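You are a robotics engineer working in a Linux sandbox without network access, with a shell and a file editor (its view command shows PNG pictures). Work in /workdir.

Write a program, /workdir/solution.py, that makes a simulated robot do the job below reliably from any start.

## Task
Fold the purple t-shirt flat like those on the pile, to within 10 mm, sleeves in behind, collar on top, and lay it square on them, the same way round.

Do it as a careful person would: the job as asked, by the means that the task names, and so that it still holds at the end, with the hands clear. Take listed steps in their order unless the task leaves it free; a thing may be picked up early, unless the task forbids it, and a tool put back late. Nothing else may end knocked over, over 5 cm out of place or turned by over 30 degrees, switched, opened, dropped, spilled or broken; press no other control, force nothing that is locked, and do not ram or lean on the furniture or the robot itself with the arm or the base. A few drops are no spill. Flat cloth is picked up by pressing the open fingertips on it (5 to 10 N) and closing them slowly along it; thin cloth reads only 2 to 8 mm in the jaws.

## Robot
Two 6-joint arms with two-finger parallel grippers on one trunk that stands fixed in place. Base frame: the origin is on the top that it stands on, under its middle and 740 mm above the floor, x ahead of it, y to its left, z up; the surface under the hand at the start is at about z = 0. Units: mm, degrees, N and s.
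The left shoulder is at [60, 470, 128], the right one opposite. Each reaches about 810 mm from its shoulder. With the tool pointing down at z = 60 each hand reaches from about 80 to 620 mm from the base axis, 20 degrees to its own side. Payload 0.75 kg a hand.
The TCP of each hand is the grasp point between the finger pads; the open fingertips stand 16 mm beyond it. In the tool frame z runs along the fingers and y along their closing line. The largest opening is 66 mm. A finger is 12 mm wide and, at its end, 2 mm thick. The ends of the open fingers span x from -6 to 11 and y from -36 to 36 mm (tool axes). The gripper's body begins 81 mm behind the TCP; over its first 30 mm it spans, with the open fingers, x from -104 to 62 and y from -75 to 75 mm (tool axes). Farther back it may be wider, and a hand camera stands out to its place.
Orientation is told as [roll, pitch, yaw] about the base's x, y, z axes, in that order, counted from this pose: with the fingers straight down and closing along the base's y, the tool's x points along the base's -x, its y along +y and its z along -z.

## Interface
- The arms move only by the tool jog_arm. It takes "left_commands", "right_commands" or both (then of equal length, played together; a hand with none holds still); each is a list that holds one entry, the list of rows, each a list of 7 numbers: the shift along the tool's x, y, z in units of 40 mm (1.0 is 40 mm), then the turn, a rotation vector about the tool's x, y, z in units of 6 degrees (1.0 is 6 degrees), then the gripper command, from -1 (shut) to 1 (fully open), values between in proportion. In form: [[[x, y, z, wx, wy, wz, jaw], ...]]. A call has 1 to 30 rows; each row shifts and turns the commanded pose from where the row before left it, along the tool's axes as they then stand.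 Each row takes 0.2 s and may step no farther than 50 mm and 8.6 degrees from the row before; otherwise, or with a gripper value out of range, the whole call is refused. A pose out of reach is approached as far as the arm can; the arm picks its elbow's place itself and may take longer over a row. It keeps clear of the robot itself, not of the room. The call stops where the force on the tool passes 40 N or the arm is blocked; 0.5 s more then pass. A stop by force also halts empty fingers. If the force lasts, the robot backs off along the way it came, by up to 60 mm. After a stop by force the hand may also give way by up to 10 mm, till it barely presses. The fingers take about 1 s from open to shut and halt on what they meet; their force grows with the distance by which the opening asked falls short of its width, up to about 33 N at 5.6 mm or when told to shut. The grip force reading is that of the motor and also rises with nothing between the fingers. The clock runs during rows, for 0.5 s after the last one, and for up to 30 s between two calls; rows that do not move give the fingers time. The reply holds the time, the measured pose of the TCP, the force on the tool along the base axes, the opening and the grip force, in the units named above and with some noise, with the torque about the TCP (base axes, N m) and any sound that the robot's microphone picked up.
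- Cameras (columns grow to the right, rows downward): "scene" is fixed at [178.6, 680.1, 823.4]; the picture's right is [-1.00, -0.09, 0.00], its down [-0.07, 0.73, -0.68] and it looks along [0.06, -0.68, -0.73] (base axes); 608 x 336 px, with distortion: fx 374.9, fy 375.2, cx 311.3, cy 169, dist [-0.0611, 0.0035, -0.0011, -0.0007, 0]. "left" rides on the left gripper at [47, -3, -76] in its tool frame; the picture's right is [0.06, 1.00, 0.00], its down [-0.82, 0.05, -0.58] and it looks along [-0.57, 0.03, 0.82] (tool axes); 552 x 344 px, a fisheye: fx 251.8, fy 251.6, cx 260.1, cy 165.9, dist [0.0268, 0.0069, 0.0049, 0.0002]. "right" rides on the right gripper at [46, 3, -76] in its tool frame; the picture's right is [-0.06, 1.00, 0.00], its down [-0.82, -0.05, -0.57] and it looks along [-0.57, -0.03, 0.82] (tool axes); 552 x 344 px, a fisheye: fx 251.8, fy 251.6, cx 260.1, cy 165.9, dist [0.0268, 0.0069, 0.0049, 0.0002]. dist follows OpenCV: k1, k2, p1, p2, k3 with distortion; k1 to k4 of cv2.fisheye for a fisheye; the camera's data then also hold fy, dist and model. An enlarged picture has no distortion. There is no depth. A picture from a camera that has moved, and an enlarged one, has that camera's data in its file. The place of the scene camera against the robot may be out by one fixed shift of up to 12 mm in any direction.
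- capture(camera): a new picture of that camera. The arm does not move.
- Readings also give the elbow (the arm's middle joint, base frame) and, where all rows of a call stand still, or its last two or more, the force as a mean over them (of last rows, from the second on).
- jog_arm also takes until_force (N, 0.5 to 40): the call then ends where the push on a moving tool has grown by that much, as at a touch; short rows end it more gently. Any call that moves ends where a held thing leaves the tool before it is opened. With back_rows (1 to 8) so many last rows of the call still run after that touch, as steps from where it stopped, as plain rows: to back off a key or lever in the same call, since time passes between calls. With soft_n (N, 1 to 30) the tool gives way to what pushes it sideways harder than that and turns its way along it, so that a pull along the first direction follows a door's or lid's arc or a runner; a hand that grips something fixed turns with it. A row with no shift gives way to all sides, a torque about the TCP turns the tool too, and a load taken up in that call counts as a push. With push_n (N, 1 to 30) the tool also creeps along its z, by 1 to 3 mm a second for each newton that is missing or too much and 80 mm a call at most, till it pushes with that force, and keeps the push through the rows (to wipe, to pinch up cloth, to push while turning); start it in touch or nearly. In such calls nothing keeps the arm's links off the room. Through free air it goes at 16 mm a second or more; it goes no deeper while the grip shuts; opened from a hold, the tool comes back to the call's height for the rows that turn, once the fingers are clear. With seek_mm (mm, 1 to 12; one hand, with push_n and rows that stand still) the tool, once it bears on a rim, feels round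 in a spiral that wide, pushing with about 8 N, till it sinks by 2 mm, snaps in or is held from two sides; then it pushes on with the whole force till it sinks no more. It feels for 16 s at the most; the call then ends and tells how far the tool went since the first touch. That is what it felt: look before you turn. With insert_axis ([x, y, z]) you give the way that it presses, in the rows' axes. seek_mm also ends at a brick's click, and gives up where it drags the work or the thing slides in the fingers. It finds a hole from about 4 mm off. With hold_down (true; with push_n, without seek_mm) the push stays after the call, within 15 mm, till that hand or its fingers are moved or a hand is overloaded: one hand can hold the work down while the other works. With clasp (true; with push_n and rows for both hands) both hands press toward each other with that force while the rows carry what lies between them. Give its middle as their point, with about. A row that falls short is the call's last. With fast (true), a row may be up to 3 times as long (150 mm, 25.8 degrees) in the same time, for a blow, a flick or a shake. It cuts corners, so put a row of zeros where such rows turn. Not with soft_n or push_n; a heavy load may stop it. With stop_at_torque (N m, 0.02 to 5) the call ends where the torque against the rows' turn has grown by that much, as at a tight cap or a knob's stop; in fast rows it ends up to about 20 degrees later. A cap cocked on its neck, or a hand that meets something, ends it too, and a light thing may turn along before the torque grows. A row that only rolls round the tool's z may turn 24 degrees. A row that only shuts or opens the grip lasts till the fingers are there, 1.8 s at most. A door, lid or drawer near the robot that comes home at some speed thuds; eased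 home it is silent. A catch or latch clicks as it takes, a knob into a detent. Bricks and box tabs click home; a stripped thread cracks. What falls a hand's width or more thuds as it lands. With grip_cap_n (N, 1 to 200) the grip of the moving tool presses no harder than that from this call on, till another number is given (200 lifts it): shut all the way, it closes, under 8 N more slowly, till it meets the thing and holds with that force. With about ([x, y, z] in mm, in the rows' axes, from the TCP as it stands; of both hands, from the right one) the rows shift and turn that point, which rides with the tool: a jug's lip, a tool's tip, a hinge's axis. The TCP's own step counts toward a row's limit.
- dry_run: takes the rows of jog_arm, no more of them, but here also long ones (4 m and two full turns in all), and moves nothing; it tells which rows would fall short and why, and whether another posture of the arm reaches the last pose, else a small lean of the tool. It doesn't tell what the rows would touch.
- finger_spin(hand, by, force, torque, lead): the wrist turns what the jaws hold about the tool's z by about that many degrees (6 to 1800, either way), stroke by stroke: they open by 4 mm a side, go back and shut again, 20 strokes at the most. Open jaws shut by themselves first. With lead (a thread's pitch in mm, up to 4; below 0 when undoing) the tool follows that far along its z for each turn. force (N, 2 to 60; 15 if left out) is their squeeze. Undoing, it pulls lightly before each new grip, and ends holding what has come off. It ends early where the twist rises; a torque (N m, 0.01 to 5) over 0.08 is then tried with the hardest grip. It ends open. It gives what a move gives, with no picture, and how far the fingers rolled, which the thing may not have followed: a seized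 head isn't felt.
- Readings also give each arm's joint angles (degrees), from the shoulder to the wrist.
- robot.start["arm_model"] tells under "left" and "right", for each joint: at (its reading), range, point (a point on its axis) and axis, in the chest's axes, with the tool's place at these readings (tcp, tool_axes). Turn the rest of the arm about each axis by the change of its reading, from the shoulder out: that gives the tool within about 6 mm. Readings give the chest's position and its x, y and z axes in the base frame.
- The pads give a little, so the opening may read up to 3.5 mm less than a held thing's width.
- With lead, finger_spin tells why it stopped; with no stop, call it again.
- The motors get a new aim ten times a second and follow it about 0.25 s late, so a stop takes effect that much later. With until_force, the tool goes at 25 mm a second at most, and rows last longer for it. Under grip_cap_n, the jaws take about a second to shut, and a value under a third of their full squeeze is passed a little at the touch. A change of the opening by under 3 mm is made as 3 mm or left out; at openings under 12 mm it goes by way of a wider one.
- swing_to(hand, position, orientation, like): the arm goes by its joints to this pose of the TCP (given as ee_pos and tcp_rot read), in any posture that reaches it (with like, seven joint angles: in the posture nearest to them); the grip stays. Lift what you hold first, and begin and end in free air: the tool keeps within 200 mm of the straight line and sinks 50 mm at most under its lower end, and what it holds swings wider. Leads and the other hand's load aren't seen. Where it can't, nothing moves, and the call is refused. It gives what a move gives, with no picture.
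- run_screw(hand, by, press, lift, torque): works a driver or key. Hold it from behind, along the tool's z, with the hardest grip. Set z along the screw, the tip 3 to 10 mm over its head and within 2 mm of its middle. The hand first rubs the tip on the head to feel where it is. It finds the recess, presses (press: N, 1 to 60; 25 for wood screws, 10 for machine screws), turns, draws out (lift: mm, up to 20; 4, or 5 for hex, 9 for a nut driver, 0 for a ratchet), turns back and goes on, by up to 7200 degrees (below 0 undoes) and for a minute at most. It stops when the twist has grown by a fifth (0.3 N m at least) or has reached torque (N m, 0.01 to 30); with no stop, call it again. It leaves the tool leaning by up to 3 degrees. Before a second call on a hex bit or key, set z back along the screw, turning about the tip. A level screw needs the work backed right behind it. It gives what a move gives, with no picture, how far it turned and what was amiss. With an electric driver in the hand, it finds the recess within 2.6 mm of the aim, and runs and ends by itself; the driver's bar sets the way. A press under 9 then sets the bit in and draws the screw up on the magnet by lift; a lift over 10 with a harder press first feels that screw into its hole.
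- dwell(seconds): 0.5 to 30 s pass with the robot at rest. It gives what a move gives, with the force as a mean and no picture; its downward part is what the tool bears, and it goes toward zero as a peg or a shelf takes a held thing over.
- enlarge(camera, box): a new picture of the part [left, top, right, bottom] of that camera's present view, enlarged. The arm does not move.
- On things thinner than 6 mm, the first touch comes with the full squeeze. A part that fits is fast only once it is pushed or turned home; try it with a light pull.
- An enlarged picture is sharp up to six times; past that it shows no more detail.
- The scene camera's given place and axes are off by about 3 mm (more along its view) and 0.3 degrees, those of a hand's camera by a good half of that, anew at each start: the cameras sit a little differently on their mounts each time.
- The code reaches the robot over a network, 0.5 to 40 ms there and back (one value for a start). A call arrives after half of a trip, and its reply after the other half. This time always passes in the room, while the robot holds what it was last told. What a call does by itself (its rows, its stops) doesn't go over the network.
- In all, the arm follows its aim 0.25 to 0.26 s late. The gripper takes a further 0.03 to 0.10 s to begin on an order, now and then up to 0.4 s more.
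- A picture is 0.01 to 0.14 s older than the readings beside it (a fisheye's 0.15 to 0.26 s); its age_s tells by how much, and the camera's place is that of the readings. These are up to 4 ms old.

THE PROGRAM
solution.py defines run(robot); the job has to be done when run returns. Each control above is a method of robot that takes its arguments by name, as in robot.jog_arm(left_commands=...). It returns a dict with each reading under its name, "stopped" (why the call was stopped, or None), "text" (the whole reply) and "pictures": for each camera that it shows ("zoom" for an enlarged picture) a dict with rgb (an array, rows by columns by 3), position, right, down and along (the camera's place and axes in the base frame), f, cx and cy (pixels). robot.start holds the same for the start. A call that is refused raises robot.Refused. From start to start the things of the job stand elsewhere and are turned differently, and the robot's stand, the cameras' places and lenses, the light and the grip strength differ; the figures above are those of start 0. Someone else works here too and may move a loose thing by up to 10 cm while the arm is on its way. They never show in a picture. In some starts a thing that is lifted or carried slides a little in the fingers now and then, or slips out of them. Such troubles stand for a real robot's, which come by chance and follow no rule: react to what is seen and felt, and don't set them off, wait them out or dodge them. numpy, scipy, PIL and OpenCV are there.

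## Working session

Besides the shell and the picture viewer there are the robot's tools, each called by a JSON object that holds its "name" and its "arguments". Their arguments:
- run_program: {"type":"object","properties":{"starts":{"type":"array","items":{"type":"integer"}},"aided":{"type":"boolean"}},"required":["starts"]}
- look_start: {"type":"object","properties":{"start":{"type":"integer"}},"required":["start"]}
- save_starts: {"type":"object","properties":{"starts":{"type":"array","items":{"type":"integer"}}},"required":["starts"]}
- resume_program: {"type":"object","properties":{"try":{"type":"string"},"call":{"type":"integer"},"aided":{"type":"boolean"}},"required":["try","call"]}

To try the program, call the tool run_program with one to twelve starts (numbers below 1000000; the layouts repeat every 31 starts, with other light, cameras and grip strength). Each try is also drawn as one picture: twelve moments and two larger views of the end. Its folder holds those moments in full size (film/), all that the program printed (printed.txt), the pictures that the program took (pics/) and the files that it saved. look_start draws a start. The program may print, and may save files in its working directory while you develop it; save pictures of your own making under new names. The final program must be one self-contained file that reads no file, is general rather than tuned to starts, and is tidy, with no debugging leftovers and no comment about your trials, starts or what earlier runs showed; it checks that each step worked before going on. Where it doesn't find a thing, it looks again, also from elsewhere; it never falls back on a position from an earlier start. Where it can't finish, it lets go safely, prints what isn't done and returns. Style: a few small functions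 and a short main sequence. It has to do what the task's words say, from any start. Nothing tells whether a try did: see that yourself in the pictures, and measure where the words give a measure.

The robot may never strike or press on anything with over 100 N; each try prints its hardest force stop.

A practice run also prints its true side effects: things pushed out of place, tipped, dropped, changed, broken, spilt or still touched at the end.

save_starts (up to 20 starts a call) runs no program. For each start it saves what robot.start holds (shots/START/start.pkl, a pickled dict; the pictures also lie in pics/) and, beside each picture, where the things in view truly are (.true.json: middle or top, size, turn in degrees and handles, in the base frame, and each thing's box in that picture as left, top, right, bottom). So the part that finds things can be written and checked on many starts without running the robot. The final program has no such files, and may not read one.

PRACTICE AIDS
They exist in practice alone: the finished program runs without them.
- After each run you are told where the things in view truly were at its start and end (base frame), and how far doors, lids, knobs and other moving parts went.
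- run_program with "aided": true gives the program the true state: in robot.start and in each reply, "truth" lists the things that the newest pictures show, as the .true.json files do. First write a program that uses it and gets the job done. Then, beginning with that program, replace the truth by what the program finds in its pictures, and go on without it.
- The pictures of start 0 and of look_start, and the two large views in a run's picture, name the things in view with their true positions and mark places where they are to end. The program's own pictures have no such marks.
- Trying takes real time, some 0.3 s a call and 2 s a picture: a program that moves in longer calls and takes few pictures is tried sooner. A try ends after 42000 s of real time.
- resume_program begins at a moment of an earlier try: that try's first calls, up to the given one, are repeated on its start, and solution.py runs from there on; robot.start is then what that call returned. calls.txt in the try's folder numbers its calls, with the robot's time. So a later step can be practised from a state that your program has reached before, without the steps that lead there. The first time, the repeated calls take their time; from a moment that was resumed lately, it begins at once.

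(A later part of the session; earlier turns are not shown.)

{"name": "run_program", "arguments": {"starts": [0,1,3,12,20,27,11,14,24,26,2,21], "aided": true}}

```text
start 0: the program ran to its end; ended at 2121 s after 1106 calls; force stops 0; side effects: none; picture: runs/031_start0/film.png
truly, at the start (base frame, mm): purple choir t-shirt middle [145.0, 159.0, 30.0], its own corners (two of the hem, then the upper outer ends) [[108.0, 162.0, 2.0], [103.0, 220.0, 2.0], [94.0, 180.0, 23.0], [178.0, 168.0, 1.0]], the middle of its top edge [162.0, 229.0, 3.0], 21% lying open; music book middle [557.0, -403.0, 24.0], turned -1.0 degrees; music book middle [558.0, -403.0, 8.0], turned -1.0 degrees; stock box middle [630.0, 500.0, 28.0], turned -95.0 degrees; folded purple t-shirt middle [180.0, -184.0, 52.0], turned -77.0 degrees; folded purple t-shirt middle [180.0, -181.0, 31.0], turned -76.0 degrees; folded purple t-shirt middle [187.0, -183.0, 10.0], turned -78.0 degrees; pencil middle [645.0, 680.0, 3.0], turned -60.0 degrees
truly, at the end (base frame, mm): purple choir t-shirt middle [355.0, 377.0, 29.0], its own corners (two of the hem, then the upper outer ends) [[280.0, 429.0, 2.0], [377.0, 387.0, 7.0], [294.0, 474.0, 22.0], [298.0, 318.0, 6.0]], the middle of its top edge [363.0, 248.0, 16.0], 23% lying open; music book middle [557.0, -403.0, 24.0], turned -1.0 degrees; music book middle [558.0, -403.0, 8.0], turned -1.0 degrees; folded purple t-shirt middle [180.0, -184.0, 52.0], turned -77.0 degrees; folded purple t-shirt middle [180.0, -181.0, 31.0], turned -76.0 degrees

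start 1: the program ran to its end; ended at 2018 s after 1067 calls; force stops 2, the hardest at 42 N; side effects: none; picture: runs/031_start1/film.png
truly, at the start (base frame, mm): purple choir t-shirt middle [141.0, 184.0, 30.0], its own corners (two of the hem, then the upper outer ends) [[106.0, 194.0, 2.0], [114.0, 253.0, 2.0], [96.0, 215.0, 23.0], [175.0, 185.0, 1.0]], the middle of its top edge [173.0, 249.0, 3.0], 21% lying open; music book middle [557.0, -403.0, 24.0], turned -1.0 degrees; music book middle [558.0, -403.0, 8.0], turned -1.0 degrees; folded purple t-shirt middle [259.0, -279.0, 52.0], turned -94.0 degrees; folded purple t-shirt middle [258.0, -281.0, 31.0], turned -92.0 degrees; folded purple t-shirt middle [263.0, -289.0, 10.0], turned -95.0 degrees
truly, at the end (base frame, mm): purple choir t-shirt middle [246.0, -280.0, 78.0], its own corners (two of the hem, then the upper outer ends) [[354.0, -235.0, 64.0], [324.0, -294.0, 66.0], [266.0, -245.0, 95.0], [268.0, -328.0, 73.0]], the middle of its top edge [357.0, -283.0, 64.0], 26% lying open; folded purple t-shirt middle [259.0, -279.0, 52.0], turned -94.0 degrees; folded purple t-shirt middle [258.0, -281.0, 31.0], turned -92.0 degrees; folded purple t-shirt middle [263.0, -289.0, 10.0], turned -95.0 degrees; music book middle [557.0, -403.0, 24.0], turned -1.0 degrees; stock box middle [630.0, 500.0, 28.0], turned -95.0 degrees; music book middle [558.0, -403.0, 8.0], turned -1.0 degrees

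start 3: the program ran to its end; ended at 2365 s after 1253 calls; force stops 1, the hardest at 40 N; side effects: none; picture: runs/031_start3/film.png
truly, at the start (base frame, mm): purple choir t-shirt middle [233.0, 113.0, 30.0], its own corners (two of the hem, then the upper outer ends) [[197.0, 119.0, 2.0], [197.0, 177.0, 2.0], [184.0, 138.0, 23.0], [267.0, 118.0, 1.0]], the middle of its top edge [256.0, 181.0, 3.0], 21% lying open; music book middle [557.0, -453.0, 24.0], turned -1.0 degrees; music book middle [558.0, -453.0, 8.0], turned -1.0 degrees; folded purple t-shirt middle [240.0, -258.0, 52.0], turned -122.0 degrees; folded purple t-shirt middle [236.0, -254.0, 31.0], turned -121.0 degrees; folded purple t-shirt middle [238.0, -262.0, 10.0], turned -124.0 degrees; stock box middle [630.0, 450.0, 28.0], turned -95.0 degrees; pencil middle [645.0, 630.0, 3.0], turned -60.0 degrees
truly, at the end (base frame, mm): purple choir t-shirt middle [242.0, -253.0, 77.0], its own corners (two of the hem, then the upper outer ends) [[364.0, -276.0, 65.0], [288.0, -344.0, 71.0], [276.0, -245.0, 87.0], [298.0, -231.0, 73.0]], the middle of its top edge [328.0, -316.0, 64.0], 29% lying open; folded purple t-shirt middle [240.0, -258.0, 52.0], turned -122.0 degrees; folded purple t-shirt middle [236.0, -254.0, 31.0], turned -121.0 degrees; folded purple t-shirt middle [238.0, -262.0, 10.0], turned -124.0 degrees; music book middle [557.0, -453.0, 24.0], turned -1.0 degrees; music book middle [558.0, -453.0, 8.0], turned -1.0 degrees; stock box middle [630.0, 450.0, 28.0], turned -95.0 degrees

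start 12: the program ran to its end; ended at 2542 s after 1363 calls; force stops 0; side effects: none; picture: runs/031_start12/film.png
truly, at the start (base frame, mm): purple choir t-shirt middle [107.0, 166.0, 30.0], its own corners (two of the hem, then the upper outer ends) [[80.0, 190.0, 2.0], [111.0, 240.0, 2.0], [79.0, 213.0, 23.0], [139.0, 153.0, 1.0]], the middle of its top edge [163.0, 211.0, 3.0], 21% lying open; music book middle [557.0, -403.0, 24.0], turned -1.0 degrees; music book middle [558.0, -403.0, 8.0], turned -1.0 degrees; folded purple t-shirt middle [257.0, -259.0, 52.0], turned -67.0 degrees; folded purple t-shirt middle [256.0, -263.0, 31.0], turned -66.0 degrees; folded purple t-shirt middle [264.0, -264.0, 10.0], turned -69.0 degrees; stock box middle [630.0, 500.0, 28.0], turned -95.0 degrees
truly, at the end (base frame, mm): purple choir t-shirt middle [243.0, -261.0, 81.0], its own corners (two of the hem, then the upper outer ends) [[303.0, -194.0, 74.0], [292.0, -224.0, 68.0], [283.0, -205.0, 96.0], [276.0, -284.0, 83.0]], the middle of its top edge [361.0, -225.0, 64.0], 27% lying open; folded purple t-shirt middle [257.0, -259.0, 52.0], turned -68.0 degrees; folded purple t-shirt middle [255.0, -263.0, 31.0], turned -66.0 degrees; stock box middle [630.0, 500.0, 28.0], turned -95.0 degrees; folded purple t-shirt middle [264.0, -264.0, 10.0], turned -69.0 degrees

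start 20: the program ran to its end; ended at 9112 s after 4822 calls; force stops 0; side effects: none; picture: runs/031_start20/film.png
truly, at the start (base frame, mm): purple choir t-shirt middle [210.0, 163.0, 30.0], its own corners (two of the hem, then the upper outer ends) [[174.0, 170.0, 2.0], [176.0, 229.0, 2.0], [162.0, 190.0, 23.0], [244.0, 168.0, 1.0]], the middle of its top edge [235.0, 231.0, 3.0], 21% lying open; music book middle [557.0, -353.0, 24.0], turned -1.0 degrees; music book middle [558.0, -353.0, 8.0], turned -1.0 degrees; folded purple t-shirt middle [186.0, -159.0, 52.0], turned -82.0 degrees; folded purple t-shirt middle [186.0, -154.0, 31.0], turned -81.0 degrees; folded purple t-shirt middle [193.0, -159.0, 10.0], turned -83.0 degrees
truly, at the end (base frame, mm): purple choir t-shirt middle [354.0, 158.0, 9.0], its own corners (two of the hem, then the upper outer ends) [[208.0, 175.0, 2.0], [407.0, 5.0, 1.0], [197.0, 8.0, 5.0], [426.0, 363.0, 6.0]], the middle of its top edge [261.0, 261.0, 2.0], 51% lying open; music book middle [557.0, -353.0, 24.0], turned -1.0 degrees; music book middle [558.0, -353.0, 8.0], turned -1.0 degrees; folded purple t-shirt middle [186.0, -159.0, 52.0], turned -82.0 degrees

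start 27: the program ran to its end; ended at 2444 s after 1296 calls; force stops 0; side effects: none; picture: runs/031_start27/film.png
truly, at the start (base frame, mm): purple choir t-shirt middle [181.0, 65.0, 30.0], its own corners (two of the hem, then the upper outer ends) [[151.0, 86.0, 2.0], [177.0, 139.0, 2.0], [148.0, 109.0, 23.0], [214.0, 56.0, 1.0]], the middle of its top edge [232.0, 117.0, 3.0], 21% lying open; music book middle [557.0, -503.0, 24.0], turned -1.0 degrees; music book middle [558.0, -503.0, 8.0], turned -1.0 degrees; folded purple t-shirt middle [205.0, -221.0, 52.0], turned -72.0 degrees; folded purple t-shirt middle [204.0, -221.0, 31.0], turned -71.0 degrees; folded purple t-shirt middle [212.0, -223.0, 10.0], turned -74.0 degrees; stock box middle [630.0, 400.0, 28.0], turned -95.0 degrees
truly, at the end (base frame, mm): purple choir t-shirt middle [319.0, 171.0, 9.0], its own corners (two of the hem, then the upper outer ends) [[553.0, 94.0, 2.0], [392.0, -32.0, 2.0], [140.0, 119.0, 1.0], [404.0, 310.0, 4.0]], the middle of its top edge [183.0, 328.0, 4.0], 71% lying open; music book middle [557.0, -503.0, 24.0], turned -1.0 degrees; folded purple t-shirt middle [205.0, -221.0, 52.0], turned -72.0 degrees; music book middle [558.0, -503.0, 8.0], turned -1.0 degrees; folded purple t-shirt middle [204.0, -221.0, 31.0], turned -71.0 degrees; folded purple t-shirt middle [212.0, -223.0, 10.0], turned -74.0 degrees; stock box middle [630.0, 400.0, 28.0], turned -95.0 degrees

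start 11: the program ran to its end; ended at 2453 s after 1304 calls; force stops 1, the hardest at 41 N; side effects: none; picture: runs/031_start11/film.png
truly, at the start (base frame, mm): purple choir t-shirt middle [75.0, 132.0, 30.0], its own corners (two of the hem, then the upper outer ends) [[47.0, 156.0, 2.0], [77.0, 206.0, 2.0], [46.0, 178.0, 23.0], [107.0, 119.0, 1.0]], the middle of its top edge [130.0, 179.0, 3.0], 20% lying open; music book middle [457.0, -453.0, 24.0], turned -1.0 degrees; music book middle [458.0, -453.0, 8.0], turned -1.0 degrees; stock box middle [530.0, 450.0, 28.0], turned -95.0 degrees; pencil middle [545.0, 630.0, 3.0], turned -60.0 degrees
truly, at the end (base frame, mm): purple choir t-shirt middle [373.0, 131.0, 6.0], its own corners (two of the hem, then the upper outer ends) [[160.0, 240.0, 2.0], [228.0, -69.0, 2.0], [423.0, -74.0, 5.0], [427.0, 385.0, 13.0]], the middle of its top edge [346.0, 161.0, 6.0], 66% lying open; music book middle [457.0, -453.0, 24.0], turned -1.0 degrees; music book middle [458.0, -453.0, 8.0], turned -1.0 degrees

start 14: the program ran to its end; ended at 2349 s after 1230 calls; force stops 0; side effects: none; picture: runs/031_start14/film.png
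truly, at the start (base frame, mm): purple choir t-shirt middle [158.0, 104.0, 30.0], its own corners (two of the hem, then the upper outer ends) [[126.0, 122.0, 2.0], [146.0, 177.0, 2.0], [120.0, 144.0, 23.0], [191.0, 98.0, 1.0]], the middle of its top edge [203.0, 160.0, 3.0], 21% lying open; music book middle [507.0, -453.0, 24.0], turned -1.0 degrees; music book middle [508.0, -453.0, 8.0], turned -1.0 degrees; folded purple t-shirt middle [127.0, -220.0, 52.0], turned -65.0 degrees; stock box middle [580.0, 450.0, 28.0], turned -95.0 degrees; folded purple t-shirt middle [126.0, -226.0, 31.0], turned -64.0 degrees; folded purple t-shirt middle [134.0, -227.0, 10.0], turned -67.0 degrees
truly, at the end (base frame, mm): purple choir t-shirt middle [124.0, -226.0, 74.0], its own corners (two of the hem, then the upper outer ends) [[165.0, -162.0, 73.0], [251.0, -279.0, 31.0], [150.0, -183.0, 78.0], [118.0, -128.0, 75.0]], the middle of its top edge [247.0, -198.0, 61.0], 31% lying open; folded purple t-shirt middle [127.0, -220.0, 52.0], turned -65.0 degrees; folded purple t-shirt middle [126.0, -226.0, 31.0], turned -64.0 degrees; folded purple t-shirt middle [134.0, -227.0, 10.0], turned -67.0 degrees; stock box middle [580.0, 450.0, 28.0], turned -95.0 degrees; pencil middle [595.0, 630.0, 3.0], turned -60.0 degrees; music book middle [507.0, -453.0, 24.0], turned -1.0 degrees

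start 24: the program ran to its end; ended at 2404 s after 1259 calls; force stops 0; side effects: none; picture: runs/031_start24/film.png
truly, at the start (base frame, mm): purple choir t-shirt middle [117.0, 142.0, 30.0], its own corners (two of the hem, then the upper outer ends) [[82.0, 153.0, 2.0], [90.0, 211.0, 2.0], [72.0, 173.0, 23.0], [151.0, 142.0, 1.0]], the middle of its top edge [149.0, 206.0, 3.0], 21% lying open; music book middle [557.0, -403.0, 24.0], turned -1.0 degrees; music book middle [558.0, -403.0, 8.0], turned -1.0 degrees; folded purple t-shirt middle [111.0, -255.0, 52.0], turned -93.0 degrees; stock box middle [630.0, 500.0, 28.0], turned -95.0 degrees; folded purple t-shirt middle [109.0, -257.0, 31.0], turned -91.0 degrees; folded purple t-shirt middle [115.0, -264.0, 10.0], turned -94.0 degrees
truly, at the end (base frame, mm): purple choir t-shirt middle [373.0, 116.0, 8.0], its own corners (two of the hem, then the upper outer ends) [[204.0, 216.0, 2.0], [449.0, 371.0, 2.0], [306.0, 141.0, 1.0], [291.0, -75.0, 1.0]], the middle of its top edge [393.0, -57.0, 1.0], 54% lying open; folded purple t-shirt middle [111.0, -255.0, 52.0], turned -93.0 degrees; music book middle [557.0, -403.0, 24.0], turned -1.0 degrees; folded purple t-shirt middle [109.0, -257.0, 31.0], turned -92.0 degrees; music book middle [558.0, -403.0, 8.0], turned -1.0 degrees; folded purple t-shirt middle [115.0, -264.0, 10.0], turned -94.0 degrees

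start 26: the program ran to its end; ended at 2289 s after 1223 calls; force stops 0; side effects: none; picture: runs/031_start26/film.png
truly, at the start (base frame, mm): purple choir t-shirt middle [203.0, 141.0, 30.0], its own corners (two of the hem, then the upper outer ends) [[166.0, 146.0, 2.0], [164.0, 204.0, 2.0], [153.0, 164.0, 23.0], [236.0, 148.0, 1.0]], the middle of its top edge [223.0, 211.0, 3.0], 21% lying open; music book middle [557.0, -403.0, 24.0], turned -1.0 degrees; music book middle [558.0, -403.0, 8.0], turned -1.0 degrees; folded purple t-shirt middle [226.0, -190.0, 52.0], turned -109.0 degrees; stock box middle [630.0, 500.0, 28.0], turned -95.0 degrees; folded purple t-shirt middle [223.0, -191.0, 31.0], turned -108.0 degrees; folded purple t-shirt middle [227.0, -197.0, 10.0], turned -110.0 degrees; pencil middle [645.0, 680.0, 3.0], turned -60.0 degrees
truly, at the end (base frame, mm): purple choir t-shirt middle [231.0, -190.0, 76.0], its own corners (two of the hem, then the upper outer ends) [[309.0, -196.0, 68.0], [289.0, -261.0, 69.0], [294.0, -253.0, 64.0], [230.0, -132.0, 71.0]], the middle of its top edge [339.0, -231.0, 53.0], 31% lying open; folded purple t-shirt middle [226.0, -190.0, 52.0], turned -109.0 degrees; folded purple t-shirt middle [223.0, -191.0, 31.0], turned -108.0 degrees; folded purple t-shirt middle [227.0, -197.0, 10.0], turned -110.0 degrees; stock box middle [630.0, 500.0, 28.0], turned -95.0 degrees

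start 2: the program ran to its end; ended at 2466 s after 1342 calls; force stops 1, the hardest at 42 N; side effects: none; picture: runs/031_start2/film.png
truly, at the start (base frame, mm): purple choir t-shirt middle [169.0, 123.0, 30.0], its own corners (two of the hem, then the upper outer ends) [[140.0, 146.0, 2.0], [169.0, 197.0, 2.0], [138.0, 169.0, 23.0], [201.0, 112.0, 1.0]], the middle of its top edge [222.0, 172.0, 3.0], 21% lying open; music book middle [557.0, -403.0, 24.0], turned -1.0 degrees; music book middle [558.0, -403.0, 8.0], turned -1.0 degrees; folded purple t-shirt middle [284.0, -121.0, 52.0], turned -89.0 degrees; folded purple t-shirt middle [285.0, -119.0, 31.0], turned -88.0 degrees; folded purple t-shirt middle [289.0, -127.0, 10.0], turned -91.0 degrees
truly, at the end (base frame, mm): purple choir t-shirt middle [282.0, -120.0, 78.0], its own corners (two of the hem, then the upper outer ends) [[360.0, -74.0, 81.0], [369.0, -152.0, 73.0], [318.0, -100.0, 79.0], [314.0, -122.0, 71.0]], the middle of its top edge [400.0, -126.0, 63.0], 28% lying open; stock box middle [630.0, 500.0, 28.0], turned -95.0 degrees; folded purple t-shirt middle [284.0, -121.0, 52.0], turned -89.0 degrees; folded purple t-shirt middle [285.0, -119.0, 31.0], turned -88.0 degrees

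start 21: the program ran to its end; ended at 2263 s after 1213 calls; force stops 3, the hardest at 42 N; side effects: none; picture: runs/031_start21/film.png
truly, at the start (base frame, mm): purple choir t-shirt middle [146.0, 87.0, 30.0], its own corners (two of the hem, then the upper outer ends) [[109.0, 84.0, 2.0], [95.0, 141.0, 2.0], [92.0, 99.0, 23.0], [177.0, 101.0, 1.0]], the middle of its top edge [151.0, 159.0, 3.0], 21% lying open; music book middle [507.0, -453.0, 24.0], turned -1.0 degrees; music book middle [508.0, -453.0, 8.0], turned -1.0 degrees; folded purple t-shirt middle [75.0, -206.0, 52.0], turned -86.0 degrees; stock box middle [580.0, 450.0, 28.0], turned -95.0 degrees
truly, at the end (base frame, mm): purple choir t-shirt middle [222.0, 191.0, 13.0], its own corners (two of the hem, then the upper outer ends) [[146.0, 223.0, 4.0], [144.0, 257.0, 11.0], [244.0, 212.0, 14.0], [221.0, 203.0, 25.0]], the middle of its top edge [115.0, 222.0, 2.0], 26% lying open; music book middle [507.0, -453.0, 24.0], turned -1.0 degrees; music book middle [508.0, -453.0, 8.0], turned -1.0 degrees; stock box middle [580.0, 450.0, 28.0], turned -95.0 degrees; pencil middle [595.0, 630.0, 3.0], turned -60.0 degrees
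```

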